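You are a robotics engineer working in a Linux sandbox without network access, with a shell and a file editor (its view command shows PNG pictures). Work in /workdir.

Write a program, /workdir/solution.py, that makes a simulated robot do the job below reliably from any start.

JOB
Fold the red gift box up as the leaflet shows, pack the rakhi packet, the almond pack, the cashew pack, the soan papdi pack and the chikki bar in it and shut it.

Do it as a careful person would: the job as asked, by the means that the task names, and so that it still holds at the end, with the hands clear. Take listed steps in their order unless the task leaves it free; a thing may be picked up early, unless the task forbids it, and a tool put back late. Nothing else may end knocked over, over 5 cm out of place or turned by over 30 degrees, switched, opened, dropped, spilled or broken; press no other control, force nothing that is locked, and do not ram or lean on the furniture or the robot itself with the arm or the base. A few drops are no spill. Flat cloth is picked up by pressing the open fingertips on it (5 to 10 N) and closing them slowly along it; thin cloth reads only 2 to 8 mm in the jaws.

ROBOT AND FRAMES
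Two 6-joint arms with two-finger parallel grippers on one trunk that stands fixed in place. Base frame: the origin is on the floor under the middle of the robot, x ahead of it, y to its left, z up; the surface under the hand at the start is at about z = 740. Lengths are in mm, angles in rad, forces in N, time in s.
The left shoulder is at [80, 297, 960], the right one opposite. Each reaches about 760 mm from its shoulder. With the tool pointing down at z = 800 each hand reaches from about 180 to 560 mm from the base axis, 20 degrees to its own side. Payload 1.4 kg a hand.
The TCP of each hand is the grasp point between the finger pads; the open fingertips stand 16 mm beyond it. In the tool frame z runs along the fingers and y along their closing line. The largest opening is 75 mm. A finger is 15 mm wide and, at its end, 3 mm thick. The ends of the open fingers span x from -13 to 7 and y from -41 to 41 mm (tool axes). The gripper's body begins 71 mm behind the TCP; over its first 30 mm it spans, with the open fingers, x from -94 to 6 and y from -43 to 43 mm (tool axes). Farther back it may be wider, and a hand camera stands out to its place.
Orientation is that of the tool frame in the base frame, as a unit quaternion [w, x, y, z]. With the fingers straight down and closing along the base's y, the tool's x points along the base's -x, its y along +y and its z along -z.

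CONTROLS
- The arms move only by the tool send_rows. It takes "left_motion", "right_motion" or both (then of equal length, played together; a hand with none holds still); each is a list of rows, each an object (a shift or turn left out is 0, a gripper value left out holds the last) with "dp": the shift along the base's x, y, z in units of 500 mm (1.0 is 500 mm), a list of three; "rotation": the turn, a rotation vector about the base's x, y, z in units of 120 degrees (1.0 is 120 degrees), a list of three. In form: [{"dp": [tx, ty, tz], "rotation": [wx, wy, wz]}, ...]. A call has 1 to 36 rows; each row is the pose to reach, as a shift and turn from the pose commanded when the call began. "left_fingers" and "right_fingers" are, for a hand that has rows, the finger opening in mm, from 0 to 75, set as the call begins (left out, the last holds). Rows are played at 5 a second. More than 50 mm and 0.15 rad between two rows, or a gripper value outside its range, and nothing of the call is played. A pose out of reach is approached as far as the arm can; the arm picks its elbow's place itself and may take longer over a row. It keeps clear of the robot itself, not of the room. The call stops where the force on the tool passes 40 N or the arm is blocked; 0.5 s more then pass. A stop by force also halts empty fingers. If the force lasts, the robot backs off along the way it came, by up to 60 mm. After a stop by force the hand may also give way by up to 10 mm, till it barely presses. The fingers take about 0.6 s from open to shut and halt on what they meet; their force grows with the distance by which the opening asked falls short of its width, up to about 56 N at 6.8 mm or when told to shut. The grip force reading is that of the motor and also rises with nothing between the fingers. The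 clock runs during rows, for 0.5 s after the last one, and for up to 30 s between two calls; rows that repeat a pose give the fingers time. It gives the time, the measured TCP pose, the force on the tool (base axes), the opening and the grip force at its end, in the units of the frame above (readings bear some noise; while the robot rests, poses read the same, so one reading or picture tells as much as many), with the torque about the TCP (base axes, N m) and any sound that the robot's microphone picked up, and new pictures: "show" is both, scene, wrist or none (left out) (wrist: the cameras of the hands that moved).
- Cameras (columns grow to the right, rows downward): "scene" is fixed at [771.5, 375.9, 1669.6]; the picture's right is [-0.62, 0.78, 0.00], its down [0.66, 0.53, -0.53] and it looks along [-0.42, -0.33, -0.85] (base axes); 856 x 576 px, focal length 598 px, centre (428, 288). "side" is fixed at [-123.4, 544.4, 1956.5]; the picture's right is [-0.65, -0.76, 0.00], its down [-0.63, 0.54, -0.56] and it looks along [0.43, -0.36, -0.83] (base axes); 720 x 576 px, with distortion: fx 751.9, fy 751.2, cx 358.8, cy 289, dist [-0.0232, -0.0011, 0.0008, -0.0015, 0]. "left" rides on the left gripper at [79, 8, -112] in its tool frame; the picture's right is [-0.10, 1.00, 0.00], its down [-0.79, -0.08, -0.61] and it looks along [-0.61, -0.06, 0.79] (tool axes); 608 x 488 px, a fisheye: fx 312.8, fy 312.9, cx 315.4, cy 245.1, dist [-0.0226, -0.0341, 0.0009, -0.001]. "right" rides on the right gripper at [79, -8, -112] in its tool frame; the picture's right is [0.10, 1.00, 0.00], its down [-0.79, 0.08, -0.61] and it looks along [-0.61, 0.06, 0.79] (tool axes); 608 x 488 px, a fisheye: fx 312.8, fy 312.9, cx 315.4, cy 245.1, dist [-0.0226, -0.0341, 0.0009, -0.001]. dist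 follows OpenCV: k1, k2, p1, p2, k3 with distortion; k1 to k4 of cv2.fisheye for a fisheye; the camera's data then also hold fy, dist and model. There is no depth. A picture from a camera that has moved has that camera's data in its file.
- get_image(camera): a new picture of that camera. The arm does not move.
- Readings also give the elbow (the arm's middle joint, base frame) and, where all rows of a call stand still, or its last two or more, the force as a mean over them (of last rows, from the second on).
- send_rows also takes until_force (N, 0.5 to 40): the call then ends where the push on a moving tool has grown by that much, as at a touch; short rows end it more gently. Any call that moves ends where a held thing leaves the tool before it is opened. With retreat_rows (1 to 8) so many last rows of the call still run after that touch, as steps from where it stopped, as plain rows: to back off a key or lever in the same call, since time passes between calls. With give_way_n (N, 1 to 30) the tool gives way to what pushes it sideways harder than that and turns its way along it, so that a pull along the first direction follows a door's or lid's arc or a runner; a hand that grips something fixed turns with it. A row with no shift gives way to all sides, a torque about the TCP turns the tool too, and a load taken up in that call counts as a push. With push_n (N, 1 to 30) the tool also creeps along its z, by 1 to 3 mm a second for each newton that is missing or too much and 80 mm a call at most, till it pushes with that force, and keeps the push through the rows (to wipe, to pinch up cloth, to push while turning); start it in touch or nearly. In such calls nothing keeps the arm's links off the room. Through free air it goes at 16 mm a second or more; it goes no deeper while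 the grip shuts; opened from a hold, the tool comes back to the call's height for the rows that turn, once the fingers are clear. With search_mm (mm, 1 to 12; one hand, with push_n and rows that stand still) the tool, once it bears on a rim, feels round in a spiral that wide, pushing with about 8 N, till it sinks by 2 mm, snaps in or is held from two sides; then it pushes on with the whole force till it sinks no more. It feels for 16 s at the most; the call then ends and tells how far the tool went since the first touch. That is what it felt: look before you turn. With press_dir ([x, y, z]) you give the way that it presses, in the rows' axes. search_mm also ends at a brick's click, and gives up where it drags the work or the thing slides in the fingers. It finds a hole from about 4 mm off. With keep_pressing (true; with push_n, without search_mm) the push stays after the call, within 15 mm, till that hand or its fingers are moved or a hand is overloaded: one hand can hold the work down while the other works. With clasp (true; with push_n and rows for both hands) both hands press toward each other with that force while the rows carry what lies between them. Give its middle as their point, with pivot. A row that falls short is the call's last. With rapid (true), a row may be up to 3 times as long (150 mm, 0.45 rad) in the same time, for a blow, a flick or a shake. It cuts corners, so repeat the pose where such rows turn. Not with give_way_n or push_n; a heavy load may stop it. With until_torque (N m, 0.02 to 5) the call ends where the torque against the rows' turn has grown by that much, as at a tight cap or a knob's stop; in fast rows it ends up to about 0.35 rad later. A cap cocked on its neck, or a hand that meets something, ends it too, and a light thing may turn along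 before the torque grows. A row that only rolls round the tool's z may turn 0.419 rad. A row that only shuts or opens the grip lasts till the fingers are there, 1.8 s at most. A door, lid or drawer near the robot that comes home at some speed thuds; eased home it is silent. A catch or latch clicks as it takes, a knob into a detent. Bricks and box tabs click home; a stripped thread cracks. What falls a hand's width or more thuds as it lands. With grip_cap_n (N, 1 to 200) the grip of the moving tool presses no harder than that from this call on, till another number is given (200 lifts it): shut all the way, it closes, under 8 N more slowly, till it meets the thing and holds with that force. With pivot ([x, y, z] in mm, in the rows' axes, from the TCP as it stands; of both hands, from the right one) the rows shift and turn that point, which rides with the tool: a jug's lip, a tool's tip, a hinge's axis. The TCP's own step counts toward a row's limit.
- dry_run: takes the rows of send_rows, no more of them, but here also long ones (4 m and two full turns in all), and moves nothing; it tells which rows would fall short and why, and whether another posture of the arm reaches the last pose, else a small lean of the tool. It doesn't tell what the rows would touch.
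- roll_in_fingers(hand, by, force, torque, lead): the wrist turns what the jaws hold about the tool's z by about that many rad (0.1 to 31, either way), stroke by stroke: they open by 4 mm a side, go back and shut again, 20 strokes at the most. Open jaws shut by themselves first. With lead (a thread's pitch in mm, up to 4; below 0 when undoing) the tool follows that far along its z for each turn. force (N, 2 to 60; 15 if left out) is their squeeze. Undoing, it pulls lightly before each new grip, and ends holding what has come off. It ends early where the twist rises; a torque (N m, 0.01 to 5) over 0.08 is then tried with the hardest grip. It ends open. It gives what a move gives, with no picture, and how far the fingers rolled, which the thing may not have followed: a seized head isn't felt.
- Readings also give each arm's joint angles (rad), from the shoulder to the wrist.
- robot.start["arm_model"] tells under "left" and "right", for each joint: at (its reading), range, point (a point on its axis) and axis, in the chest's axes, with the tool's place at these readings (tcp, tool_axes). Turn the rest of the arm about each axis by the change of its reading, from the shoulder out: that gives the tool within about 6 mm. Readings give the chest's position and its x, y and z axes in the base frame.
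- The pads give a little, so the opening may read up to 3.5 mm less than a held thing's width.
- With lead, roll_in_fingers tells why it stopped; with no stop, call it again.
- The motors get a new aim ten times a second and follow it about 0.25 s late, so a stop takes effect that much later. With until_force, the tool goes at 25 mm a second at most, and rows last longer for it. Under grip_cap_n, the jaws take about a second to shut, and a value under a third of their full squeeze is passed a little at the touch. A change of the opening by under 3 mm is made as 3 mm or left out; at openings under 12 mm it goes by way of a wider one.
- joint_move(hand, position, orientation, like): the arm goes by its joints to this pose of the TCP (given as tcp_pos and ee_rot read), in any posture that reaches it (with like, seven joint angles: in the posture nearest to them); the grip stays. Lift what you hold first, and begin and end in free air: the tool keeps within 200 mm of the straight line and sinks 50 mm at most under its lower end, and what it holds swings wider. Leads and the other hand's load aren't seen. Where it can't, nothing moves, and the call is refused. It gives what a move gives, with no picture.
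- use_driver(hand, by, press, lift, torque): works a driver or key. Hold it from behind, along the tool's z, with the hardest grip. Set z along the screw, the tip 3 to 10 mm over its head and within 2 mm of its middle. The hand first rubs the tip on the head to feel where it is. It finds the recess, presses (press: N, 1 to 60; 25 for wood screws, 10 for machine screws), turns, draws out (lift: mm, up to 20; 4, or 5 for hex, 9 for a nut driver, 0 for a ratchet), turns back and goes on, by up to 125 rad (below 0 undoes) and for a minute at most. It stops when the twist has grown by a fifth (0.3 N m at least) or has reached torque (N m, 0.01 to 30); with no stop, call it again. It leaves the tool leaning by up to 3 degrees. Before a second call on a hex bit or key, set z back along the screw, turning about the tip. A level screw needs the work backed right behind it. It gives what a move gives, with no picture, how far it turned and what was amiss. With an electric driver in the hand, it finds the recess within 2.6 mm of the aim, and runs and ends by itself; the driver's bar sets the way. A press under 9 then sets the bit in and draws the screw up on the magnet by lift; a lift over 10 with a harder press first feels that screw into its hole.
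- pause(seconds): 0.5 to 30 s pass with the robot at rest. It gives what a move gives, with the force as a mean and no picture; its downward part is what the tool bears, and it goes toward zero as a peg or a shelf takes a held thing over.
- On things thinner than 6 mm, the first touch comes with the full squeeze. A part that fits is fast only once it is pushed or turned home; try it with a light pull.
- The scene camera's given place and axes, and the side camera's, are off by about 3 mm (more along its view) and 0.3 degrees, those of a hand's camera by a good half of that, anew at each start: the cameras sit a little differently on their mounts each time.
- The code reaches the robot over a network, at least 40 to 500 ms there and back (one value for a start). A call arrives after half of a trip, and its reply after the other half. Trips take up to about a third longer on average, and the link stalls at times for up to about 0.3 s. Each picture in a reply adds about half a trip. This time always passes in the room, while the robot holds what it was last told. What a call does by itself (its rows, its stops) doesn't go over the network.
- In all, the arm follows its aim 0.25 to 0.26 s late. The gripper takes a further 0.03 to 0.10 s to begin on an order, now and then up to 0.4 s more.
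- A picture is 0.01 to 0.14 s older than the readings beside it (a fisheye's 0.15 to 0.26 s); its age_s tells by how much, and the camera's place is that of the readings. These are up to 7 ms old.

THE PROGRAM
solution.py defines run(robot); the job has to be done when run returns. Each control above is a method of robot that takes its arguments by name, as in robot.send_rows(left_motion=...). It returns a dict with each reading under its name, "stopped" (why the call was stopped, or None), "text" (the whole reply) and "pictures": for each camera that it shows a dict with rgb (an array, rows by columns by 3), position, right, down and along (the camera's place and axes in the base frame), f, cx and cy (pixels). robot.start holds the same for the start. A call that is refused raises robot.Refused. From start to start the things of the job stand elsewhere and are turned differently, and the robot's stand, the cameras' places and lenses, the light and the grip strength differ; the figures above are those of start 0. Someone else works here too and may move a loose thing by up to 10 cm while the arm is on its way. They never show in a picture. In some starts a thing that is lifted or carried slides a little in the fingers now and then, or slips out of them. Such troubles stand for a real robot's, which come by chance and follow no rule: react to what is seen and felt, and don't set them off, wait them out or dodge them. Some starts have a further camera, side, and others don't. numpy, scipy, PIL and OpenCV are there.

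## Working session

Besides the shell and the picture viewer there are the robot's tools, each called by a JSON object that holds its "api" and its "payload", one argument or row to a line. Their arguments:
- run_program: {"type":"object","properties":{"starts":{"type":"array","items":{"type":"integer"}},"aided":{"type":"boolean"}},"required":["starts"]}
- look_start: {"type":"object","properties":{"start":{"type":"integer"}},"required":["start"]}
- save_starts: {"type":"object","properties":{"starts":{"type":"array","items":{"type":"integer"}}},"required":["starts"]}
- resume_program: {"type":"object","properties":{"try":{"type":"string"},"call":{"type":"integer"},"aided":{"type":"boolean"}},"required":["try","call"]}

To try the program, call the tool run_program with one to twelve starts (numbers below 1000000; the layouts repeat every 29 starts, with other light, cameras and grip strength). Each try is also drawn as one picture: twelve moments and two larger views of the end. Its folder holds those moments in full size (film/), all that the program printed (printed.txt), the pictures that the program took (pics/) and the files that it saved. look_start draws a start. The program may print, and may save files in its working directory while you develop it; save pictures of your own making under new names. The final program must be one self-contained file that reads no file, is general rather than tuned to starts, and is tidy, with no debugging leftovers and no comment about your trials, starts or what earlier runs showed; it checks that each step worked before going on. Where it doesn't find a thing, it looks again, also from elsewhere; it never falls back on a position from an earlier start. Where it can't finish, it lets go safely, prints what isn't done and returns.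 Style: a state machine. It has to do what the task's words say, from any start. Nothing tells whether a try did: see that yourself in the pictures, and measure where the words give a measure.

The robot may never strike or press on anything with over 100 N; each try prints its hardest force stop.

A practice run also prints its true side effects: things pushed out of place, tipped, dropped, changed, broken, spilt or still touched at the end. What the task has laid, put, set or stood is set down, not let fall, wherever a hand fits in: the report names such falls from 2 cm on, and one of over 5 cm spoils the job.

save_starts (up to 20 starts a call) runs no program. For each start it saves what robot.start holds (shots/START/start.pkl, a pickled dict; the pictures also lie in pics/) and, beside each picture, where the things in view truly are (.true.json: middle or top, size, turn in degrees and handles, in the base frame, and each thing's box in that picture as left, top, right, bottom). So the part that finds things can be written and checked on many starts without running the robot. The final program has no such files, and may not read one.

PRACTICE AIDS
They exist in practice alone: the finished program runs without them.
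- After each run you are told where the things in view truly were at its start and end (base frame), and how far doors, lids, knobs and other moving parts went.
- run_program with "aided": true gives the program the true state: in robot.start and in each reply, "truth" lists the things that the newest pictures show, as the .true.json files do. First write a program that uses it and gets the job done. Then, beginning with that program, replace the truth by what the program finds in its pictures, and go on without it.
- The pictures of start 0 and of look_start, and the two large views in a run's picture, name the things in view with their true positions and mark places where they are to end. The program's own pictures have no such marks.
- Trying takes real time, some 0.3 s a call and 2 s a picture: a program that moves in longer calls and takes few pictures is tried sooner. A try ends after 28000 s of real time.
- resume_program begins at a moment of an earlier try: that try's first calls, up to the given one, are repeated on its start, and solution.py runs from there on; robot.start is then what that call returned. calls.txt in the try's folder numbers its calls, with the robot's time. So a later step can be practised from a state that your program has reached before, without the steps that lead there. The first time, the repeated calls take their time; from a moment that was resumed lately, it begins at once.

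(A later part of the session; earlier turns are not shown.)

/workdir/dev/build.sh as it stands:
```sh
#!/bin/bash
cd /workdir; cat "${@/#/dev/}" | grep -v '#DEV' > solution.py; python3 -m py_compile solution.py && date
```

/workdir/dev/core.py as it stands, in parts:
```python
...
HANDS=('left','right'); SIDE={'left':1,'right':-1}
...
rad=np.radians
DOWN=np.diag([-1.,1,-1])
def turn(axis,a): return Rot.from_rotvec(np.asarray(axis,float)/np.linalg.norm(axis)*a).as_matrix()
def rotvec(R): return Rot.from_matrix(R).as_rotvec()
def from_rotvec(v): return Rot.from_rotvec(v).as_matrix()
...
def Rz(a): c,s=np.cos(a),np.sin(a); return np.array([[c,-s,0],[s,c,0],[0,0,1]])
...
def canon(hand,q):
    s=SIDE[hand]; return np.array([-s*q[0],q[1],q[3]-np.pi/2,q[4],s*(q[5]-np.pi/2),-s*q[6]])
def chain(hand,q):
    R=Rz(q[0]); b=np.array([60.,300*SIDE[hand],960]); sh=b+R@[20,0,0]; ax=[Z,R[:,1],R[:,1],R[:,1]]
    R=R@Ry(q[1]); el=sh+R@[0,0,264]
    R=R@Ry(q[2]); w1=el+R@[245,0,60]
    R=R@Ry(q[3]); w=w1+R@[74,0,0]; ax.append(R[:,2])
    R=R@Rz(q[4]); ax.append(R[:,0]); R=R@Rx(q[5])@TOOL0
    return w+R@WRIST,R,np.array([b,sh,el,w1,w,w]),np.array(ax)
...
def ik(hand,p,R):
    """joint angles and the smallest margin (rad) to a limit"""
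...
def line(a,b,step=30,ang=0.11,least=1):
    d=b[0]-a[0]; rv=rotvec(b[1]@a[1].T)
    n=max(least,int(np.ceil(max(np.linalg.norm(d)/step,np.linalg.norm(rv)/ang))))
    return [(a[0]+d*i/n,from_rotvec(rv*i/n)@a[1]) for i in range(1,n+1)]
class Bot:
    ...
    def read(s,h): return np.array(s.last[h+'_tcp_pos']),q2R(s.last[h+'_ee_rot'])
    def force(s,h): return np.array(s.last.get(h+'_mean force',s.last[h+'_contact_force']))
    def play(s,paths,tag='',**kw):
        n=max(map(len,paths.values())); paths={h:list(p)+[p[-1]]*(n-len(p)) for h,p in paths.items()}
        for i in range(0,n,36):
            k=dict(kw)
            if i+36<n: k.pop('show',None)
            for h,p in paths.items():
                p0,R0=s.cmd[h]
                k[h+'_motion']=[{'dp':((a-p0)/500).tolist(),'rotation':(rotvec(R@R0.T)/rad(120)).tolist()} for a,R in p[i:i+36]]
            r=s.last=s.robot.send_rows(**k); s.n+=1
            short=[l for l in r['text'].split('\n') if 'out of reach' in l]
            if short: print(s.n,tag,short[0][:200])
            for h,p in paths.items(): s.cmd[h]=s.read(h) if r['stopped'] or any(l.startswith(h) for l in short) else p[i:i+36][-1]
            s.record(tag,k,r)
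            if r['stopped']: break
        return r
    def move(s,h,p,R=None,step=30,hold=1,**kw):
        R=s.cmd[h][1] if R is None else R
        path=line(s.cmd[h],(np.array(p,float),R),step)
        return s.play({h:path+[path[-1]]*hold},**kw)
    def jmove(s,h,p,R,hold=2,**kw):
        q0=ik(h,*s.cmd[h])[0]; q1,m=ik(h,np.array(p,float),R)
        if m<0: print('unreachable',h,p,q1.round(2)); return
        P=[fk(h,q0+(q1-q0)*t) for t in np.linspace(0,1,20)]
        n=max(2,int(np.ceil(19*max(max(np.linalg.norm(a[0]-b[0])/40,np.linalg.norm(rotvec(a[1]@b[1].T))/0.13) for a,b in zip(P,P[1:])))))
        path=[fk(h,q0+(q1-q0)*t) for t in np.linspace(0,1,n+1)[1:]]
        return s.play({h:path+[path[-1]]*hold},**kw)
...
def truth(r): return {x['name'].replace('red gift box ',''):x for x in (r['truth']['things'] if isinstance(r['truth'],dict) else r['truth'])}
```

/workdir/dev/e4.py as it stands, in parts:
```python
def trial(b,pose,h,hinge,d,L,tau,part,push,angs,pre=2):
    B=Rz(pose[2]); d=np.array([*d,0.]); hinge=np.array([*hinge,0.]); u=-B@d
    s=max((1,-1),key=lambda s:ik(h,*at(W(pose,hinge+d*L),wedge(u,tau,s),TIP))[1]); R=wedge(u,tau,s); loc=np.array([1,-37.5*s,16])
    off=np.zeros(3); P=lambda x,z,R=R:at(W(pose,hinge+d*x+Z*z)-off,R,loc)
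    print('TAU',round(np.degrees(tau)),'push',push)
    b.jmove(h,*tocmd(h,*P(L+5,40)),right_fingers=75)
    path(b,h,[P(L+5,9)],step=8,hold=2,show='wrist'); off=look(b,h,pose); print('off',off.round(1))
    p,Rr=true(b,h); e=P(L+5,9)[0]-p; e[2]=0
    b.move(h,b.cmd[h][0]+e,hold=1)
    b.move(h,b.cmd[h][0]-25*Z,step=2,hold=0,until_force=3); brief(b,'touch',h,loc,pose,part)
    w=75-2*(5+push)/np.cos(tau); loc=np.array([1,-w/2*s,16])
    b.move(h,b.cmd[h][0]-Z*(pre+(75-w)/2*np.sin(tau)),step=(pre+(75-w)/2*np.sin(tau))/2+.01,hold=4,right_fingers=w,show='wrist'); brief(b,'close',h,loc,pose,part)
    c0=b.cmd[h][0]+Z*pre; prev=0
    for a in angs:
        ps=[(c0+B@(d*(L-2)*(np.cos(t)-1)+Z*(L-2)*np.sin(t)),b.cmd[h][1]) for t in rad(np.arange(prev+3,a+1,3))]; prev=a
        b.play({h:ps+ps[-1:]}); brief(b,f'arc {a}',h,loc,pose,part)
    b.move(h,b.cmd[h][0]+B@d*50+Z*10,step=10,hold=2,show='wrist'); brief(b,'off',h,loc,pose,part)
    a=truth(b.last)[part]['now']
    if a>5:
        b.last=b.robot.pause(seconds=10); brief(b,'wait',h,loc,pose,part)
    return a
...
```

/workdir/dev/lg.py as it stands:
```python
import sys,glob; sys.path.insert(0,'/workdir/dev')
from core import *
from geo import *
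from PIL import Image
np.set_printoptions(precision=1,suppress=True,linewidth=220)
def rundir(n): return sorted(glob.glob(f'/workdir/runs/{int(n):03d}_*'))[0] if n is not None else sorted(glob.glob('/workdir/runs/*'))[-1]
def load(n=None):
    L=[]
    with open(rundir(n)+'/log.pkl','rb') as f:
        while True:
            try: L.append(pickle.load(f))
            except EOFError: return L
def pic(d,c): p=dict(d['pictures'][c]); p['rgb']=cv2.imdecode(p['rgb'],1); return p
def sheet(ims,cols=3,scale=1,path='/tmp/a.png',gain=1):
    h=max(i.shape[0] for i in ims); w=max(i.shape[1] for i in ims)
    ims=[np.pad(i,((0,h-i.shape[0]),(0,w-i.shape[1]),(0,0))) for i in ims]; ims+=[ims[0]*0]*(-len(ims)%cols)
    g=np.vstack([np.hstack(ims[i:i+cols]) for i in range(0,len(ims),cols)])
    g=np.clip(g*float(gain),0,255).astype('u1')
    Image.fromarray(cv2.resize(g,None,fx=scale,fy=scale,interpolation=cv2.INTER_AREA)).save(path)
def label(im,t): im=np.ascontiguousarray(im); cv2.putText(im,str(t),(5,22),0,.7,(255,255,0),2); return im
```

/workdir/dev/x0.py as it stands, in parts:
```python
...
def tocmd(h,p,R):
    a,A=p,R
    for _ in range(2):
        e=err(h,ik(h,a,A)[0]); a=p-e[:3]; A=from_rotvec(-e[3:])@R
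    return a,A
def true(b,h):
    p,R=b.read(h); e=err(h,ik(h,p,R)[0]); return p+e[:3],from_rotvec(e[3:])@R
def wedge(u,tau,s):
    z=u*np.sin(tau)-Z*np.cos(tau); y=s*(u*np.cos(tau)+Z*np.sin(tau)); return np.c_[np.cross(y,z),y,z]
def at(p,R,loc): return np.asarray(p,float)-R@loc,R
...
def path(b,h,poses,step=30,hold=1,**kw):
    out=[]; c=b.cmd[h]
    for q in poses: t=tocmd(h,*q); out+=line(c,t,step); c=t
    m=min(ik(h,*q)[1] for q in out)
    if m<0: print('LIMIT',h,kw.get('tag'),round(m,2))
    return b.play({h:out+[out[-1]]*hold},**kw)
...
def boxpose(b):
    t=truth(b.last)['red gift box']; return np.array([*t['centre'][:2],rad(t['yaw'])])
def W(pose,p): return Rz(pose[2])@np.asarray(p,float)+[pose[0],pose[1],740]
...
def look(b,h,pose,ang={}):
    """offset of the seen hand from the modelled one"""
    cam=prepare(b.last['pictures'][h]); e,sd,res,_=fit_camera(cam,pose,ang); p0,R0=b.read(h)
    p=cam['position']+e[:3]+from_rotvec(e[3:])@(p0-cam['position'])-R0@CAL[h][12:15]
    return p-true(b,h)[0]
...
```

{"api": "run_program", "payload": {
  "starts": [12],
  "aided": true
}}

```text
start 12: the program ran to its end; ended at 43 s after 13 calls; force stops 0; side effects: gift is still touched; picture: runs/009_start12/film.png
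truly, at the start (base frame, mm): red gift box middle [408.0, 62.0, 742.0], turned -170.0 degrees; rakhi packet middle [321.0, 450.0, 748.0], turned -17.0 degrees; red gift box inside top [408.0, 61.0, 743.0], turned -170.0 degrees; almond pack middle [437.0, 437.0, 750.0], turned -163.0 degrees; cashew pack middle [535.0, 453.0, 750.0], turned -93.0 degrees; soan papdi pack middle [339.0, 312.0, 750.0], turned -61.0 degrees; chikki bar middle [442.0, -360.0, 748.0], turned -114.0 degrees; red gift box inner wall middle [377.0, 232.0, 742.0], turned to 0.0 degrees (shut 90.0, open 0.0); red gift box right lid wing middle [333.0, -180.0, 742.0], turned to 0.0 degrees (shut 90.0, open 0.0); red gift box lid flap middle [466.0, -257.0, 742.0], turned to -0.0 degrees (shut 90.0, open 0.0); red gift box wall top middle [382.0, 203.0, 742.0], turned to -0.0 degrees (shut 90.0, open 0.0); red gift box front wall middle [387.0, 174.0, 742.0], turned to -0.0 degrees (shut 90.0, open 0.0); red gift box right front ear middle [262.0, 150.0, 742.0], turned to -0.0 degrees (shut 90.0, open 0.0); red gift box lid middle [448.0, -155.0, 741.0], turned to 0.1 degrees (shut 90.0, open 0.0); red gift box left front ear middle [513.0, 196.0, 742.0], turned to -0.0 degrees (shut 90.0, open 0.0); red gift box right back ear middle [302.0, -72.0, 742.0], turned to -0.0 degrees (shut 90.0, open 0.0)
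truly, at the end (base frame, mm): red gift box middle [441.0, 66.0, 741.0], turned -169.0 degrees; rakhi packet middle [321.0, 450.0, 748.0], turned -17.0 degrees; red gift box inside top [441.0, 64.0, 743.0], turned -169.0 degrees; almond pack middle [437.0, 437.0, 750.0], turned -163.0 degrees; cashew pack middle [535.0, 453.0, 750.0], turned -93.0 degrees; soan papdi pack middle [339.0, 312.0, 750.0], turned -61.0 degrees; chikki bar middle [442.0, -360.0, 748.0], turned -114.0 degrees; red gift box left side middle [566.0, 90.0, 742.0], turned to 0.2 degrees (shut 90.0, open 0.0); red gift box left front ear middle [545.0, 201.0, 742.0], turned to 0.2 degrees (shut 90.0, open 0.0); red gift box front wall middle [419.0, 177.0, 741.0], turned to 0.0 degrees (shut 90.0, open 0.0); red gift box wall top middle [413.0, 207.0, 742.0], turned to 0.0 degrees (shut 90.0, open 0.0); red gift box inner wall middle [408.0, 236.0, 742.0], turned to 0.0 degrees (shut 90.0, open 0.0); red gift box left back ear middle [588.0, -20.0, 742.0], turned to 0.4 degrees (shut 90.0, open 0.0); red gift box back wall middle [462.0, -45.0, 741.0], turned to 0.0 degrees (shut 90.0, open 0.0); red gift box right side middle [315.0, 42.0, 742.0], turned to 0.1 degrees (shut 90.0, open 0.0); red gift box right front ear middle [294.0, 152.0, 742.0], turned to 0.1 degrees (shut 90.0, open 0.0)
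truly, parts that move: red gift box inner wall turns from 90 (shut) to 0 (open) degrees: 0 at the start, 0 to 0 on the way, 0 at the end; red gift box right lid wing turns from 90 (shut) to 0 (open) degrees: 0 at the start, 0 to 0 on the way, 0 at the end; red gift box lid flap turns from 90 (shut) to 0 (open) degrees: -0 at the start, -0 to -0 on the way, -0 at the end; red gift box wall top turns from 90 (shut) to 0 (open) degrees: -0 at the start, -0 to -0 on the way, 0 at the end; red gift box front wall turns from 90 (shut) to 0 (open) degrees: -0 at the start, -0 to 0.1 on the way, 0 at the end; red gift box right front ear turns from 90 (shut) to 0 (open) degrees: -0 at the start, -0 to 0.1 on the way, 0.1 at the end; red gift box lid turns from 90 (shut) to 0 (open) degrees: 0.1 at the start, 0.1 to 0.1 on the way, 0.1 at the end; red gift box left front ear turns from 90 (shut) to 0 (open) degrees: -0 at the start, -0 to 0.2 on the way, 0.2 at the end
off [-0.6  1.   0.3]
e [-3.2 -0.1  0. ] [-0.1 -0.7 -0.2]
5 touch [-160.3  -49.4   -3.7] F [ 1. -1.  7.] A 0.1 [408.0, 62.0] 
time_s: 11.2
left_tcp_pos: [518.4, 126.2, 757.5]
left_ee_rot: [0.006, 0.633, 0.774, -0.002]
left_contact_force: [-2.2, 1.1, 11.4]
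left_mean force: [-1.07, 0.41, 6.56]
left_still pressing with: 15
left_ft_torque: [-0.08, 0.45, -0.01]
left_gripper_width: 74.9
left_finger_force: 0.0
left_joint angles: 
cmd-read [-3.9  0.8 17.8] lean [ 0.1 -0.2 -0.2]
6 close [-155.2  -49.6   -3.9] F [ 3. -2. 12.] A 0.5 [408.0, 62.0] 
    w 65.0 g 6.4 inner [-90.2 -49.4  -1.3]
7 lean 10 [-145.1  -50.4    5.3] F [ 5. -1. 16.] A 0.1 [409.0, 62.0] 
    w 52.8 g 0.8 inner [-92.7 -50.7  -1.5]
8 lean 20 [-119.6  -46.3   -1.2] F [ 8. -2. 14.] A 0.2 [431.0, 67.0] 
    w 0.0 g 34.4 inner [-119.6  -46.3   -1.2]
9 lean 30 [-138.6  -40.1   -0.6] F [ 5.  0. 14.] A 0.2 [450.0, 67.0] 
    w 0.0 g 34.2 inner [-138.6  -40.1   -0.6]
10 lean 40 [-148.8  -36.5   -0.8] F [ 4. -1. 12.] A 0.2 [461.0, 67.0] 
    w 0.0 g 33.9 inner [-148.8  -36.5   -0.8]
11 open [-193.4  -35.1   57.2] F [ 3. -1. 16.] A 0.2 [462.0, 67.0] 
    w 73.6 g 0.0 inner [-148.7  -32.7   -1.2]
12 up [-163.3  -43.8   52.4] F [-3.  1.  1.] A 0.2 [441.0, 66.0] 
    w 74.2 g 0.0 inner [-107.5  -44.6    3.4]
12 wait [-162.6  -44.    52.4] F [-2.  1.  1.] A 0.2 [441.0, 66.0] 
    w 74.6 g 0.0 inner [-106.3  -44.9    3.4]
```

```bash
cd /workdir/dev; cat > v.py <<'E'
import sys
from lg import *
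# usage: v.py run cam n1 n2 ... [crop=x0,y0,x1,y1] [scale=] [cols=]
a=[x for x in sys.argv[1:] if '=' not in x]; o=dict(x.split('=') for x in sys.argv[1:] if '=' in x)
L=load(None if a[0]=='-' else a[0]); ims=[]
for d in L:
    for c in a[1].split(','):
        if c in d['pictures'] and (len(a)==2 or str(d['n']) in a[2:]):
            im=pic(d,c)['rgb']
            if 'crop' in o: x0,y0,x1,y1=map(int,o['crop'].split(',')); im=im[y0:y1,x0:x1]
            s=float(o.get('scale',1)); im=cv2.resize(im,None,fx=s,fy=s,interpolation=cv2.INTER_CUBIC if s>1 else cv2.INTER_AREA)
            ims.append(label(im,f"{d['n']} {d['tag']}"))
sheet(ims,int(o.get('cols',3)),gain=float(o.get('gain',1))); print(len(ims))
E
python3 v.py 9 left 3 6 7 8 crop=160,110,480,300 scale=2 cols=2 gain=1.5; python3 -c "
from lg import *
L=load(9)
for d in L[5:8]: print(d['text'][:1500].replace(chr(10),' | '));print()"
```

```text
4
time_s: 11.2 | left_tcp_pos: [518.4, 126.2, 757.5] | left_ee_rot: [0.006, 0.633, 0.774, -0.002] | left_contact_force: [-2.2, 1.1, 11.4] | left_mean force: [-1.07, 0.41, 6.56] | left_still pressing with: 15 | left_ft_torque: [-0.08, 0.45, -0.01] | left_gripper_width: 74.9 | left_finger_force: 0.0 | left_joint angles: [0.433, 1.204, 0.0, 0.831, 1.094, 1.564, -0.939] | left_elbow: [302.0, 188.1, 1055.0] | right_tcp_pos: [250.4, -351.5, 948.7] | right_ee_rot: [-0.008, -0.002, 1.0, -0.002] | right_contact_force: [1.6, -0.6, -0.6] | right_mean force: [1.31, -0.69, 0.62] | right_ft_torque: [-0.02, -0.01, 0.06] | right_gripper_width: 74.9 | right_finger_force: 0.1 | right_joint angles: [-0.211, -0.101, 0.0, 2.049, 1.208, 1.578, -0.215] | right_elbow: [54.1, -298.9, 1223.0] | left joints allow a turn about the tool's z of: [1.047, -3.142] | chest position: [-0.2, 0.0, 960.0] | chest axes: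 [[1.0, 0.0, 0.0002], [0.0, 1.0, 0.0], [-0.0002, 0.0, 1.0]]

time_s: 18.3 | left_tcp_pos: [518.3, 126.4, 757.2] | left_ee_rot: [0.003, 0.633, 0.774, -0.003] | left_contact_force: [-2.5, 1.2, 11.7] | left_mean force: [-2.83, 1.28, 11.84] | left_still pressing with: 15 | left_ft_torque: [-0.08, 0.4, 0.04] | left_gripper_width: 65.0 | left_finger_force: 6.4 | left_joint angles: [0.431, 1.213, 0.0, 0.817, 1.107, 1.564, -0.939] | left_elbow: [303.0, 188.1, 1052.9] | right_tcp_pos: [250.2, -351.3, 948.6] | right_ee_rot: [-0.008, -0.002, 1.0, -0.002] | right_contact_force: [1.4, -0.5, -0.4] | right_mean force: [1.23, -0.8, 0.41] | right_ft_torque: [-0.01, 0.04, -0.01] | right_gripper_width: 74.9 | right_finger_force: 0.0 | right_joint angles: [-0.211, -0.101, 0.0, 2.049, 1.208, 1.578, -0.215] | right_elbow: [53.0, -298.8, 1223.0] | left joints allow a turn about the tool's z of: [1.047, -3.142] | chest position: [-0.2, 0.0, 960.0] | chest axes: [[1.0, 0.0, 0.0002], [0.0, 1.0, 0.0], [-0.0002, 0.0, 1.0]]

time_s: 20.6 | left_tcp_pos: [511.7, 125.5, 762.7] | left_ee_rot: [0.051, 0.632, 0.77, 0.066] | left_contact_force: [-5.2, 0.0, 16.4] | left_still pressing with: 15 | left_ft_torque: [-0.14, 0.47, 0.02] | left_gripper_width: 52.8 | left_finger_force: 0.8 | left_joint angles: [0.476, 1.025, 0.0, 1.185, 0.805, 1.679, -0.906] | left_elbow: [278.1, 186.9, 1097.3] | right_tcp_pos: [250.2, -351.3, 948.6] | right_ee_rot: [-0.008, -0.002, 1.0, -0.002] | right_contact_force: [1.7, -0.4, -0.5] | right_ft_torque: [0.02, 0.06, 0.02] | right_gripper_width: 74.9 | right_finger_force: 0.0 | right_joint angles: [-0.211, -0.101, 0.0, 2.049, 1.208, 1.578, -0.215] | right_elbow: [53.0, -298.8, 1223.0] | left joints allow a turn about the tool's z of: [1.047, -2.967] | chest position: [-0.3, -0.1,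 960.0] | chest axes: [[1.0, 0.0, 0.0003], [0.0, 1.0, 0.0001], [-0.0003, -0.0001, 1.0]]
```

View /tmp/a.png

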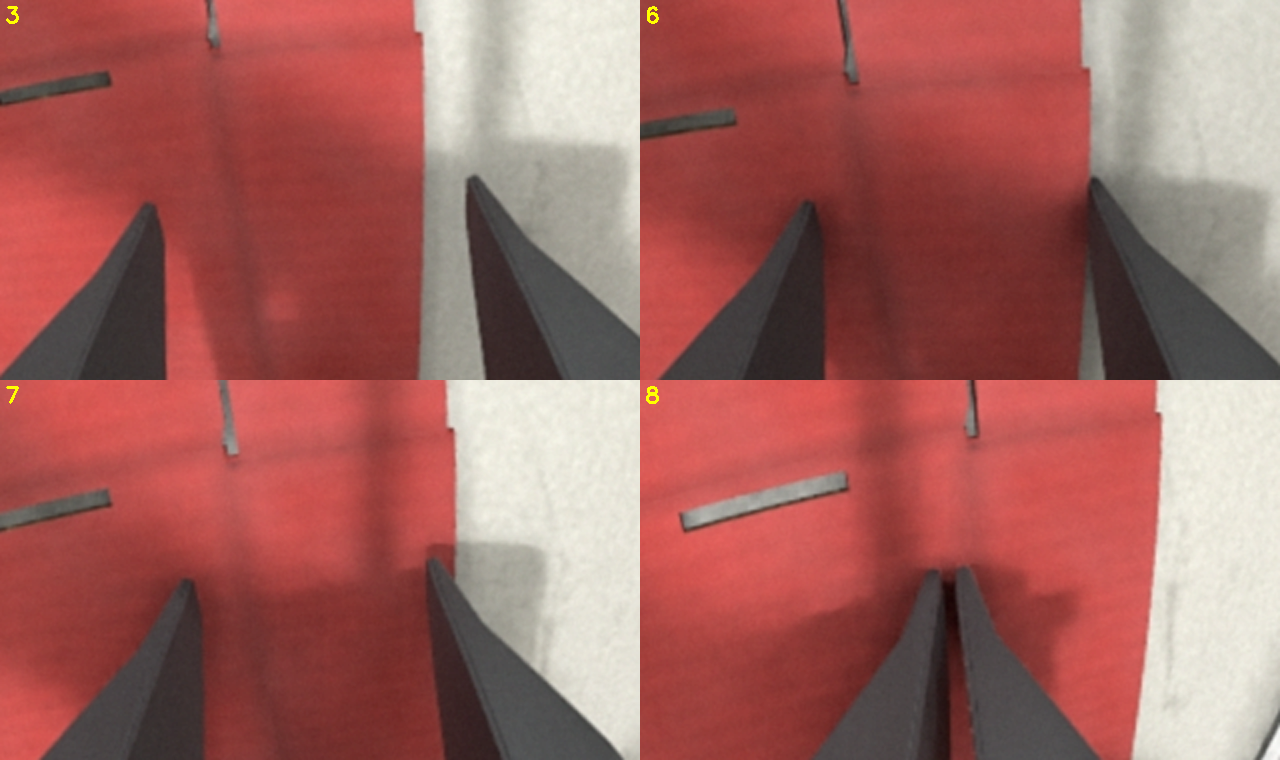

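```bash
cd /workdir; cat > dev/e5.py <<'E'
def pinch(b,h,hinge,d,L,part,cap=8,press=12,leans=(1,2,3,4,6,8,12),gap=4,s=None):
    pose=boxpose(b)
    B=Rz(pose[2]); d=np.array([*d,0.]); hinge=np.array([*hinge,0.]); u=-B@d
    tau=rad(2.2); print('CAP',cap)
    s=s or max((1,-1),key=lambda s:min(ik(h,*at(W(pose,hinge+d*L),wedge(u,t,s),np.array([1,-37.5*s,16])))[1] for t in (tau,-.4)))
    R=wedge(u,tau,s); loc=np.array([1,-37.5*s,16])
    off=np.zeros(3); P=lambda x,z,R=R:at(W(pose,hinge+d*x+Z*z)-off,R,loc)
    fk_={h+'_fingers':75}
    b.jmove(h,*tocmd(h,*P(L+gap,70)),grip_cap_n=200,**fk_)
    path(b,h,[P(L+gap,14)],step=15,hold=2,show='wrist'); off=look(b,h,pose)
    p,Rr=true(b,h); e=P(L+gap,14)[0]-p; e[2]=0
    b.move(h,b.cmd[h][0]+e,from_rotvec(rotvec(R@Rr.T))@b.cmd[h][1],hold=1)
    def br(tag):
        w=b.last[h+'_gripper_width']; p,Rr=true(b,h); f=lambda k:(B.T@(p+Rr@[1,k*w/2*s,16]-[*pose[:2],740]))[[0,2]].round(1)
        print(tag,'out',f(-1),'in',f(1),'w',w,'g',b.last[h+'_finger_force'],'F',(B.T@b.force(h)).round(),'A',truth(b.last).get(part,{}).get('now'),truth(b.last)['red gift box']['centre'][:2])
    b.move(h,b.cmd[h][0]-Z*(18+press),step=6,hold=2); br('touch')
    b.play({h:[b.cmd[h]]*8},grip_cap_n=cap,**{h+'_fingers':0}); br('close')
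    prev=0
    for a in leans:
        w=b.last[h+'_gripper_width']; p,Rc=b.cmd[h]; piv=p+Rc@[1,w/2*s,16]; ax=np.cross(B@d,Z)
        if w<55 and truth(b.last)[part]['now']<3: break
        ps=[(piv+turn(ax,t)@(p-piv),turn(ax,t)@Rc) for t in rad(np.arange(1,a-prev+.1,1))]; prev=a
        b.play({h:ps}); br(f'lean {a}')
    b.play({h:[b.cmd[h]]*1},grip_cap_n=200,**{h+'_fingers':w})
    b.move(h,b.cmd[h][0]+Z*70,step=15,**fk_); br('up')
def run(robot):
    b=Bot(robot)
    b.jmove('right',[250,-350,950],DOWN)
    for cap in (4,12,25): pinch(b,'left',(-101.5,-50),(-1,0),53.2,'left side',cap,press=20)
E
cd dev; ./build.sh core.py geo.py carton.py x0.py e5.py
```

```text
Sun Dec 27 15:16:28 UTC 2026
```

{"api": "run_program", "payload": {
  "starts": [12],
  "aided": true
}}

```text
start 12: the program ran to its end; ended at 62 s after 29 calls; force stops 0; side effects: none; picture: runs/010_start12/film.png
truly, at the start (base frame, mm): red gift box middle [408.0, 62.0, 742.0], turned -170.0 degrees; rakhi packet middle [321.0, 450.0, 748.0], turned -17.0 degrees; red gift box inside top [408.0, 61.0, 743.0], turned -170.0 degrees; almond pack middle [437.0, 437.0, 750.0], turned -163.0 degrees; cashew pack middle [535.0, 453.0, 750.0], turned -93.0 degrees; soan papdi pack middle [339.0, 312.0, 750.0], turned -61.0 degrees; chikki bar middle [442.0, -360.0, 748.0], turned -114.0 degrees; red gift box inner wall middle [377.0, 232.0, 742.0], turned to 0.0 degrees (shut 90.0, open 0.0); red gift box right lid wing middle [333.0, -180.0, 742.0], turned to 0.0 degrees (shut 90.0, open 0.0); red gift box lid flap middle [466.0, -257.0, 742.0], turned to -0.0 degrees (shut 90.0, open 0.0); red gift box wall top middle [382.0, 203.0, 742.0], turned to -0.0 degrees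 (shut 90.0, open 0.0); red gift box front wall middle [387.0, 174.0, 742.0], turned to -0.0 degrees (shut 90.0, open 0.0); red gift box right front ear middle [262.0, 150.0, 742.0], turned to -0.0 degrees (shut 90.0, open 0.0); red gift box lid middle [448.0, -155.0, 741.0], turned to 0.1 degrees (shut 90.0, open 0.0); red gift box left front ear middle [513.0, 196.0, 742.0], turned to -0.0 degrees (shut 90.0, open 0.0); red gift box right back ear middle [302.0, -72.0, 742.0], turned to -0.0 degrees (shut 90.0, open 0.0)
truly, at the end (base frame, mm): red gift box middle [400.0, 60.0, 742.0], turned -169.0 degrees; rakhi packet middle [321.0, 450.0, 748.0], turned -17.0 degrees; red gift box inside top [400.0, 59.0, 743.0], turned -169.0 degrees; almond pack middle [437.0, 437.0, 750.0], turned -163.0 degrees; cashew pack middle [535.0, 453.0, 750.0], turned -93.0 degrees; soan papdi pack middle [339.0, 312.0, 750.0], turned -61.0 degrees; chikki bar middle [442.0, -360.0, 748.0], turned -114.0 degrees; red gift box left side middle [526.0, 86.0, 742.0], turned to -0.0 degrees (shut 90.0, open 0.0); red gift box left front ear middle [503.0, 196.0, 742.0], turned to 1.2 degrees (shut 90.0, open 0.0); red gift box front wall middle [378.0, 171.0, 742.0], turned to 0.1 degrees (shut 90.0, open 0.0); red gift box wall top middle [372.0, 201.0, 742.0], turned to 0.0 degrees (shut 90.0, open 0.0); red gift box left back ear middle [548.0, -25.0, 742.0], turned to 0.4 degrees (shut 90.0, open 0.0); red gift box inner wall middle [366.0, 229.0, 742.0], turned to 0.0 degrees (shut 90.0, open 0.0); red gift box back wall middle [422.0, -51.0, 742.0], turned to 0.0 degrees (shut 90.0, open 0.0); gift box leaflet middle [768.0, 104.0, 873.0], turned -96.0 degrees; red gift box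 right side middle [274.0, 35.0, 742.0], turned to 0.1 degrees (shut 90.0, open 0.0)
truly, parts that move: red gift box inner wall turns from 90 (shut) to 0 (open) degrees: 0 at the start, 0 to 0 on the way, 0 at the end; red gift box right lid wing turns from 90 (shut) to 0 (open) degrees: 0 at the start, 0 to 0 on the way, 0 at the end; red gift box lid flap turns from 90 (shut) to 0 (open) degrees: -0 at the start, -0 to -0 on the way, -0 at the end; red gift box wall top turns from 90 (shut) to 0 (open) degrees: -0 at the start, -0 to -0 on the way, 0 at the end; red gift box front wall turns from 90 (shut) to 0 (open) degrees: -0 at the start, -0 to 0.2 on the way, 0.1 at the end; red gift box right front ear turns from 90 (shut) to 0 (open) degrees: -0 at the start, -0 to -0 on the way, 0 at the end; red gift box lid turns from 90 (shut) to 0 (open) degrees: 0.1 at the start, 0.1 to 0.1 on the way, 0.1 at the end; red gift box left front ear turns from 90 (shut) to 0 (open) degrees: -0 at the start, -0 to 1.3 on the way, 1.2 at the end
CAP 4
touch out [-158.1   -2.8] in [-83.2   0.2] w 74.9 g 0.0 F [ 3. -1.  6.] A -0.0 [408.0, 62.0]
close out [-156.2   -2.6] in [-86.3   0. ] w 70.0 g 4.8 F [-2.  2.  7.] A 0.3 [408.0, 63.0]
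lean 1 out [-156.4   -1.6] in [-86.4   0.3] w 70.0 g 5.2 F [-3.  2.  8.] A 1.0 [408.0, 63.0]
lean 2 out [-156.2   -0.6] in [-86.2   0.4] w 70.0 g 4.5 F [-3.  2.  7.] A 2.1 [408.0, 63.0]
lean 3 out [-156.    1.] in [-86.    0.4] w 70.0 g 4.3 F [-5.  4.  7.] A 3.5 [408.0, 63.0]
lean 4 out [-155.7    1.7] in [-86.1   0.3] w 69.6 g 3.8 F [-3.  2.  8.] A 4.5 [408.0, 63.0]
lean 6 out [-155.8    4.3] in [-86.3   0.4] w 69.6 g 3.9 F [-4.  4.  9.] A 7.2 [408.0, 63.0]
lean 8 out [-155.4    6.4] in [-86.1   0.4] w 69.6 g 3.7 F [-2.  3. 10.] A 7.7 [408.0, 63.0]
lean 12 out [-139.5    7.7] in [-92.8   0.6] w 47.2 g 0.2 F [-2.  3.  8.] A 0.1 [412.0, 64.0]
up out [-153.2   50.4] in [-79.1  39.4] w 74.9 g 0.0 F [-3.  2. -1.] A 0.1 [411.0, 64.0]
CAP 12
touch out [-161.    -2.6] in [-86.1   0.3] w 74.9 g 0.0 F [ 2. -0.  6.] A 0.1 [411.0, 64.0]
close out [-1.318e+02 -1.000e-01] in [-1.318e+02 -1.000e-01] w 0.0 g 16.7 F [-0.  1.  6.] A -0.0 [403.0, 60.0]
up out [-154.7   35.9] in [-80.   41.3] w 74.9 g 0.1 F [ 1.  1. -0.] A -0.1 [408.0, 64.0]
CAP 25
touch out [-158.6   -2.5] in [-83.8   0.1] w 74.9 g 0.1 F [ 1. -1.  6.] A 0.0 [408.0, 64.0]
close out [-1.293e+02  1.000e-01] in [-1.293e+02  1.000e-01] w 0.0 g 40.4 F [-1.  1.  6.] A -0.0 [399.0, 60.0]
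up out [-153.2   36. ] in [-78.4  40.7] w 74.9 g 0.0 F [-0. -0. -0.] A -0.0 [400.0, 60.0]
```

```bash
cd /workdir/dev; cat > a9.py <<'E'
from lg import *
np.set_printoptions(precision=3)
D={h:[] for h in HANDS}
for run in (4,5,6,7,8,10):
    for d in load(run):
        if 'time_s' not in d or d['stopped'] if 'stopped' in d else True: continue
        if 'out of reach' in d['text'] or 'until_force' in d['kw'] or 'push_n' in d['kw']: continue
        for h in HANDS:
            q=canon(h,d[h+'_joint angles']); qc=ik(h,*d['cmd'][h])[0]
            p,R,pts,ax=chain(h,q); J=np.array([np.r_[np.cross(a,p-o)/1e3,a] for a,o in zip(ax,pts)]).T
            D[h].append(np.r_[qc-q,-J.T@np.r_[d[h+'_contact_force'],d[h+'_ft_torque']],run,d['n']])
import numpy as np
ims=[]
for h in HANDS:
    A=np.array(D[h])
    for j in range(6):
        x,y=A[:,j],A[:,6+j]; k=np.polyfit(x,y,1); print(h,j,'kp',k.round(2),'res',np.std(y-np.polyval(k,x)).round(3),'range',np.abs(x).max().round(3),'median|lag|',np.median(abs(x)).round(4))
        im=np.full((250,250,3),255,'u1'); sx=120/np.abs(x).max(); sy=120/np.abs(y).max()
        cv2.line(im,(125,0),(125,250),(200,200,200)); cv2.line(im,(0,125),(250,125),(200,200,200))
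        for a,b in zip(x,y): cv2.circle(im,(int(125+a*sx),int(125-b*sy)),2,(0,0,200),-1)
        cv2.putText(im,f'{h[0]}{j} x{np.abs(x).max():.3f} y{np.abs(y).max():.2f}',(3,14),0,.45,(0,0,0)); ims.append(im)
sheet(ims,6)
E
python3 a9.py
```

```text
left 0 kp [23.9   0.05] res 0.264 range 0.011 median|lag| 0.0022
left 1 kp [25.93  0.14] res 1.147 range 0.048 median|lag| 0.0152
left 2 kp [44.83 -0.01] res 0.664 range 0.035 median|lag| 0.0113
left 3 kp [-2.2  -0.03] res 0.388 range 0.062 median|lag| 0.0135
left 4 kp [5.97 0.  ] res 0.103 range 0.026 median|lag| 0.0033
left 5 kp [4.95 0.  ] res 0.062 range 0.016 median|lag| 0.0037
right 0 kp [24.19 -0.38] res 0.587 range 0.087 median|lag| 0.0025
right 1 kp [-0.75  0.04] res 0.568 range 0.22 median|lag| 0.0105
right 2 kp [5.7  0.04] res 0.673 range 0.103 median|lag| 0.0063
right 3 kp [0.88 0.06] res 0.367 range 0.289 median|lag| 0.0045
right 4 kp [11.81 -0.03] res 0.187 range 0.06 median|lag| 0.0053
right 5 kp [ 6.53 -0.  ] res 0.066 range 0.021 median|lag| 0.0039
```

View /tmp/a.png

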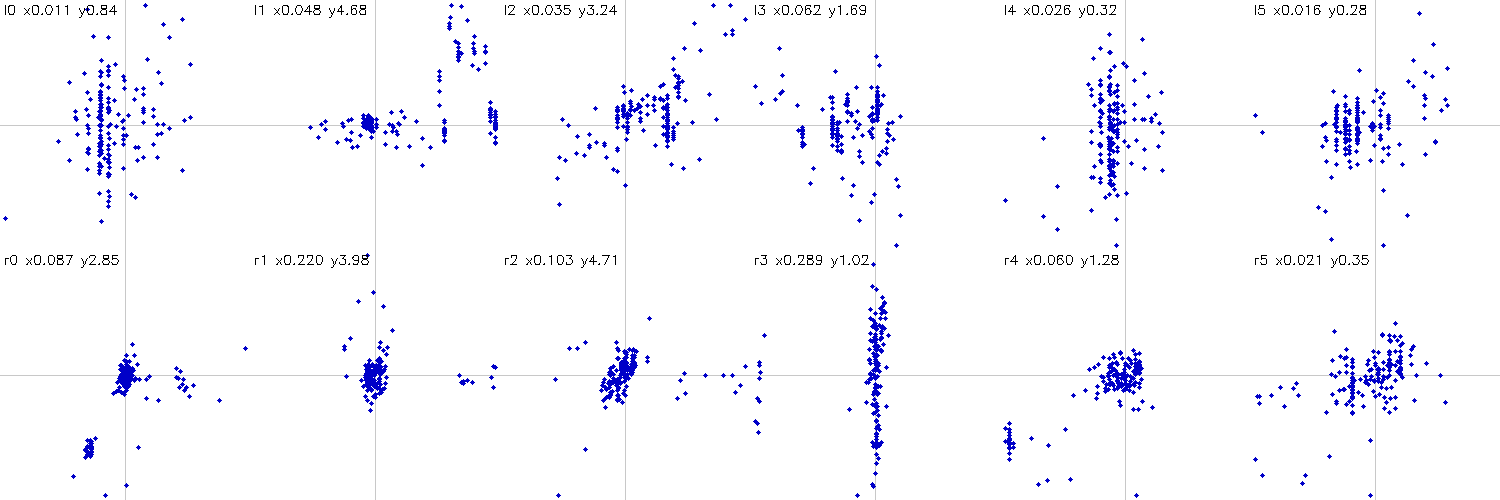

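```bash
cd /workdir; cat > dev/e6.py <<'E'
def run(robot):
    b=Bot(robot); h='right'
    for xy in ((330,-400),(540,-420)):
        p=np.array([*xy,790.]); b.jmove(h,p,DOWN,right_fingers=0); p[2]=756
        for d in [(0,0,z) for z in(0,-10,-20,-30,-45,-60,-45,-30,-45)]+[(x,y,-45) for x,y in((10,0),(20,0),(30,0),(0,0),(-10,0),(-20,0),(-30,0),(0,0),(0,10),(0,20),(0,30),(0,45),(0,0),(0,-20),(0,-40),(0,0))]+[(0,0,20)]:
            r=b.move(h,p+d,step=10,hold=3,tag='id'); a,R=b.read(h)
            print(d,(a-p).round(1),np.degrees(rotvec(R@DOWN.T)).round(1),b.force(h).round(1),r['stopped'] or '',file=open('out.txt','a'))
E
cd dev; ./build.sh core.py geo.py carton.py x0.py e6.py
```

```text
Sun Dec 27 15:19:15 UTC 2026
```

{"api": "run_program", "payload": {
  "starts": [12],
  "aided": true
}}

```text
start 12: the program ran to its end; ended at 87 s after 53 calls; force stops 1, the hardest at 41 N; side effects: none; picture: runs/011_start12/film.png
truly, at the start (base frame, mm): red gift box middle [408.0, 62.0, 742.0], turned -170.0 degrees; rakhi packet middle [321.0, 450.0, 748.0], turned -17.0 degrees; red gift box inside top [408.0, 61.0, 743.0], turned -170.0 degrees; almond pack middle [437.0, 437.0, 750.0], turned -163.0 degrees; cashew pack middle [535.0, 453.0, 750.0], turned -93.0 degrees; soan papdi pack middle [339.0, 312.0, 750.0], turned -61.0 degrees; chikki bar middle [442.0, -360.0, 748.0], turned -114.0 degrees; red gift box inner wall middle [377.0, 232.0, 742.0], turned to 0.0 degrees (shut 90.0, open 0.0); red gift box right lid wing middle [333.0, -180.0, 742.0], turned to 0.0 degrees (shut 90.0, open 0.0); red gift box lid flap middle [466.0, -257.0, 742.0], turned to -0.0 degrees (shut 90.0, open 0.0); red gift box wall top middle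 [382.0, 203.0, 742.0], turned to -0.0 degrees (shut 90.0, open 0.0); red gift box front wall middle [387.0, 174.0, 742.0], turned to -0.0 degrees (shut 90.0, open 0.0); red gift box right front ear middle [262.0, 150.0, 742.0], turned to -0.0 degrees (shut 90.0, open 0.0); red gift box lid middle [448.0, -155.0, 741.0], turned to 0.1 degrees (shut 90.0, open 0.0); red gift box left front ear middle [513.0, 196.0, 742.0], turned to -0.0 degrees (shut 90.0, open 0.0); red gift box right back ear middle [302.0, -72.0, 742.0], turned to -0.0 degrees (shut 90.0, open 0.0)
truly, at the end (base frame, mm): red gift box middle [408.0, 62.0, 742.0], turned -170.0 degrees; rakhi packet middle [321.0, 450.0, 748.0], turned -17.0 degrees; red gift box inside top [408.0, 61.0, 743.0], turned -170.0 degrees; almond pack middle [437.0, 437.0, 750.0], turned -163.0 degrees; cashew pack middle [535.0, 453.0, 750.0], turned -93.0 degrees; soan papdi pack middle [339.0, 312.0, 750.0], turned -61.0 degrees; chikki bar middle [453.0, -355.0, 748.0], turned -103.0 degrees; red gift box lid flap middle [466.0, -257.0, 742.0], turned to -0.0 degrees (shut 90.0, open 0.0); red gift box lid middle [448.0, -155.0, 741.0], turned to 0.1 degrees (shut 90.0, open 0.0); red gift box left lid wing middle [564.0, -137.0, 742.0], turned to 0.0 degrees (shut 90.0, open 0.0); red gift box inner wall middle [377.0, 232.0, 742.0], turned to 0.0 degrees (shut 90.0, open 0.0); red gift box wall top middle [382.0, 203.0, 742.0], turned to -0.0 degrees (shut 90.0, open 0.0); red gift box right lid wing middle [333.0, -180.0, 742.0], turned to 0.0 degrees (shut 90.0, open 0.0); red gift box front wall middle [387.0, 174.0, 742.0], turned to -0.0 degrees (shut 90.0, open 0.0); red gift box right front ear middle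 [262.0, 150.0, 742.0], turned to -0.0 degrees (shut 90.0, open 0.0); red gift box left front ear middle [513.0, 196.0, 742.0], turned to -0.0 degrees (shut 90.0, open 0.0)
truly, parts that move: red gift box inner wall turns from 90 (shut) to 0 (open) degrees: 0 at the start, 0 to 0 on the way, 0 at the end; red gift box right lid wing turns from 90 (shut) to 0 (open) degrees: 0 at the start, 0 to 0 on the way, 0 at the end; red gift box lid flap turns from 90 (shut) to 0 (open) degrees: -0 at the start, -0 to -0 on the way, -0 at the end; red gift box wall top turns from 90 (shut) to 0 (open) degrees: -0 at the start, -0 to -0 on the way, -0 at the end; red gift box front wall turns from 90 (shut) to 0 (open) degrees: -0 at the start, -0 to -0 on the way, -0 at the end; red gift box right front ear turns from 90 (shut) to 0 (open) degrees: -0 at the start, -0 to -0 on the way, -0 at the end; red gift box lid turns from 90 (shut) to 0 (open) degrees: 0.1 at the start, 0.1 to 0.1 on the way, 0.1 at the end; red gift box left front ear turns from 90 (shut) to 0 (open) degrees: -0 at the start, -0 to -0 on the way, -0 at the end

29 id right hand out of reach, approached as far as the arm can: row 1 (row 1: the arm can't take that pose from this posture; short by 6.0 mm and 0.0 rad)
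30 id right hand out of reach, approached as far as the arm can: row 1 (row 1: the arm can't take that pose from this posture; short by 8.0 mm and 0.0 rad)
31 id right hand out of reach, approached as far as the arm can: row 2 (row 2: the arm can't take that pose from this posture; short by 9.0 mm and 0.0 rad)
32 id right hand out of reach, approached as far as the arm can: row 1 (row 1: the arm can't take that pose from this posture; short by 4.0 mm and 0.0 rad)
33 id right hand out of reach, approached as far as the arm can: row 2 (row 2: the arm can't take that pose from this posture; short by 9.0 mm and 0.0 rad)
34 id right hand out of reach, approached as far as the arm can: row 2 (row 2: the arm can't take that pose from this posture; short by 9.0 mm and 0.0 rad)
35 id right hand out of reach, approached as far as the arm can: row 1 (row 1: the arm can't take that pose from this posture; short by 6.0 mm and 0.0 rad)
36 id right hand out of reach, approached as far as the arm can: row 2 (row 2: the arm can't take that pose from this posture; short by 10.0 mm and 0.0 rad)
37 id right hand out of reach, approached as far as the arm can: row 1 (row 1: the arm can't take that pose from this posture; short by 8.0 mm and 0.0 rad)
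38 id right hand out of reach, approached as far as the arm can: row 1 (row 1: the arm can't take that pose from this posture; short by 7.0 mm and 0.0 rad)
39 id right hand out of reach, approached as far as the arm can: row 1 (row 1: the arm can't take that pose from this posture; short by 9.0 mm and 0.0 rad)
40 id right hand out of reach, approached as far as the arm can: row 1 (row 1: the arm can't take that pose from this posture; short by 5.0 mm and 0.0 rad)
41 id right hand out of reach, approached as far as the arm can: row 3 (row 3: the arm can't take that pose from this posture; short by 9.0 mm and 0.0 rad)
44 id right hand out of reach, approached as far as the arm can: row 3 (row 3: the arm can't take that pose from this posture; short by 5.0 mm and 0.0 rad)
51 id right hand out of reach, approached as far as the arm can: row 2 (row 2: the arm can't take that pose from this posture; short by 11.0 mm and 0.0 rad)
52 id right hand out of reach, approached as far as the arm can: row 2 (row 2: the arm can't take that pose from this posture; short by 11.0 mm and 0.0 rad)
```

```bash
cd /workdir/dev; cat ../runs/011*/out.txt; sed -i 's/for run in (4,5,6,7,8,10)/for run in (11,)/; s/^for h in HANDS:/for h in ("right",):/' a9.py; python3 a9.py
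```

```text
(0, 0, 0) [ 2.6 -1.3  3.7] [-0.3 -0.7  0. ] [-0.3  0.1  0.7] 
(0, 0, -10) [ 2.9 -1.8 -1.3] [-0.3 -0.7  0. ] [-1.   1.   7.4] 
(0, 0, -20) [ 2.8 -1.9 -2.2] [-0.3 -0.6  0. ] [-1.9  1.2 14.1] 
(0, 0, -30) [ 2.9 -2.2 -3. ] [-0.2  0.1  0. ] [-2.1  2.  20.5] 
(0, 0, -45) [ 3.  -2.2 -4.2] [-0.1  0.7  0. ] [-2.4  2.4 31.4] 
(0, 0, -60) [-6.   0.7 -1.2] [0.3 3.6 0. ] [-2.7  4.  39.9] stopped in row 4 (right hand): the force on the tool passed its limit at 41 N (the readings are from after the stop); the commanded pose is now the measured one
(0, 0, -45) [-5.3  0.4 -4.6] [0.8 6.4 0. ] [-1.7  2.6 32.5] 
(0, 0, -30) [-5.   0.7 -3.4] [0.7 6.3 0. ] [ 1.1  0.6 22.3] 
(0, 0, -45) [-5.1  0.7 -4.5] [0.7 6.5 0. ] [-1.2  2.5 31.9] 
(10, 0, -45) [-4.1  1.2 -4.7] [0.8 8.4 0. ] [-1.4  2.  30.4] 
(20, 0, -45) [-3.6  2.1 -4.6] [ 0.9 10.2  0.1] [-2.2  1.8 28. ] 
(30, 0, -45) [-2.2  3.2 -4.6] [ 0.9 12.3  0.2] [-3.3  1.5 25.5] 
(0, 0, -45) [-5.   0.9 -4.6] [-0.3  7.5 -0.1] [ 2.   2.9 31.4] 
(-10, 0, -45) [-7.4  0.8 -5.1] [-0.2  5.7  0. ] [ 1.8  3.8 33.7] 
(-20, 0, -45) [-10.    0.4  -6.7] [0.1 4.2 0. ] [ 2.2  3.8 34.3] 
(-30, 0, -45) [-11.7   0.1  -7.4] [0.2 2.4 0.1] [ 2.4  4.4 36. ] 
(0, 0, -45) [-5.   0.3 -4.7] [0.8 6.7 0. ] [-0.6  2.2 32.6] 
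(0, 10, -45) [-5.   3.1 -5. ] [-1.1  6.9  0.1] [ 1.  -0.  31.8] 
(0, 20, -45) [-5.5  5.  -5.1] [-3.3  7.   0.3] [ 0.8 -1.3 31.3] 
(0, 30, -45) [-5.6  6.5 -5.4] [-5.6  7.2  0.7] [ 1.  -2.1 31. ] 
(0, 45, -45) [-5.6  8.9 -5.8] [-9.   7.2  1.1] [ 0.2 -4.5 29.7] 
(0, 0, -45) [-5.   0.8 -4.7] [-0.7  7.2  1.1] [-0.2  4.  31.8] 
(0, -20, -45) [-5.  -2.9 -4.4] [2.5 6.9 0.6] [-0.2  6.2 29.6] 
(0, -40, -45) [-5.2 -5.4 -4.7] [3.1 7.3 2.8] [-4.2 11.9 26.4] 
(0, 0, -45) [-5.   0.1 -4.7] [0.8 6.7 0.1] [ 1.5  1.4 31.5] 
(0, 0, 20) [ 3.2 -1.4 10.1] [-0.2  2.9  0.1] [ 0.5 -0.2 -1.2] 
(0, 0, 0) [-6.7  4.7  4. ] [ 0.5  1.  -0.3] [0.4 2.4 3.3] 
(0, 0, -10) [-19.1   7.8  -8.3] [ 1.3  4.2 -0.2] [-0.9  1.3  3.6] 
(0, 0, -20) [-10.9   5.8  -0.3] [ 0.7  2.1 -0.3] [-0.8  2.3  4.4] 
(0, 0, -30) [-10.9   5.8  -0.7] [ 0.7  2.1 -0.2] [-0.9  2.5  4.9] 
(0, 0, -45) [-11.    5.6  -1.2] [ 0.7  2.2 -0.2] [-0.8  3.3  5.9] 
(0, 0, -60) [-11.1   5.5  -1.6] [ 0.7  2.2 -0.2] [-1.2  2.2  8.8] 
(0, 0, -45) [-11.1   5.4  -2. ] [ 0.7  2.2 -0.2] [-0.6  2.3 10.3] 
(0, 0, -30) [-11.1   5.4  -2.3] [ 0.7  2.2 -0.2] [-1.1  2.3 12.2] 
(0, 0, -45) [-11.    5.3  -2.5] [ 0.7  2.2 -0.2] [-1.6  2.7 13.1] 
(10, 0, -45) [-10.9   5.3  -2.6] [ 0.7  2.2 -0.2] [-1.   3.2 13.6] 
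(20, 0, -45) [-10.9   5.3  -2.8] [ 0.7  2.2 -0.2] [-1.3  2.9 15.2] 
(30, 0, -45) [-10.9   5.3  -2.7] [ 0.7  2.2 -0.2] [-1.9  2.3 13.9] 
(0, 0, -45) [-11.    5.1  -3.4] [ 0.7  2.2 -0.2] [-1.4  2.  16.2] 
(-10, 0, -45) [-11.    5.1  -4.5] [ 0.7  2.2 -0.2] [-1.6  3.  19.6] 
(-20, 0, -45) [-6.   5.6 16.4] [ 0.5  0.1 -0.3] [-3.5  5.7 35.2] stopped in row 7 (right hand): the arm was blocked (hand on something outside); the commanded pose is now the measured one
(-30, 0, -45) [-10.2   5.5  -3. ] [ 0.5 -3.6  0. ] [ 3.1  2.3 16.6] 
(0, 0, -45) [10.2  2.3 10.5] [ 0.1 -3.2 -0.7] [-2.3  2.1 18.9] 
(0, 10, -45) [-7.4  6.5 -7.2] [ 0.6  0.2 -0.6] [-2.   1.7 30.4] 
(0, 20, -45) [-7.2  9.9 -7.7] [-0.6  0.2 -0.3] [-2.1  0.7 30.7] 
(0, 30, -45) [-7.4 11.9 -7.8] [-2.1  0.5 -0.3] [-2.2  0.3 30.7] 
(0, 45, -45) [-7.6 14.1 -8. ] [-4.9  0.3 -0.2] [-3.  -1.  30.5] 
(0, 0, -45) [-6.8  5.2 -7. ] [0.2 0.5 0.5] [-4.6  4.2 30.8] 
(0, -20, -45) [-2.6  1.8 -6.7] [0.7 0.  1. ] [-2.2  9.7 31.4] 
(0, -40, -45) [-1.6  0.5 -6.9] [ 0.7 -0.2  1.5] [-1.4 13.  31.1] 
(0, 0, -45) [-3.   0.6 -7.9] [0.8 0.1 1.3] [-2.6 11.6 33.1] 
(0, 0, 20) [-4.   1.2 -5.3] [0.8 0.3 0.5] [-3.9 11.3 24.2] 
right 0 kp [39.41 -0.56] res 0.886 range 0.084 median|lag| 0.0044
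right 1 kp [-12.05   8.34] res 3.892 range 0.109 median|lag| 0.0828
right 2 kp [23.26  1.59] res 1.095 range 0.254 median|lag| 0.0429
right 3 kp [ 9.17 -0.4 ] res 0.447 range 0.256 median|lag| 0.1812
right 4 kp [12.22 -0.15] res 0.211 range 0.174 median|lag| 0.0095
right 5 kp [ 9.91 -0.08] res 0.112 range 0.037 median|lag| 0.0036
```

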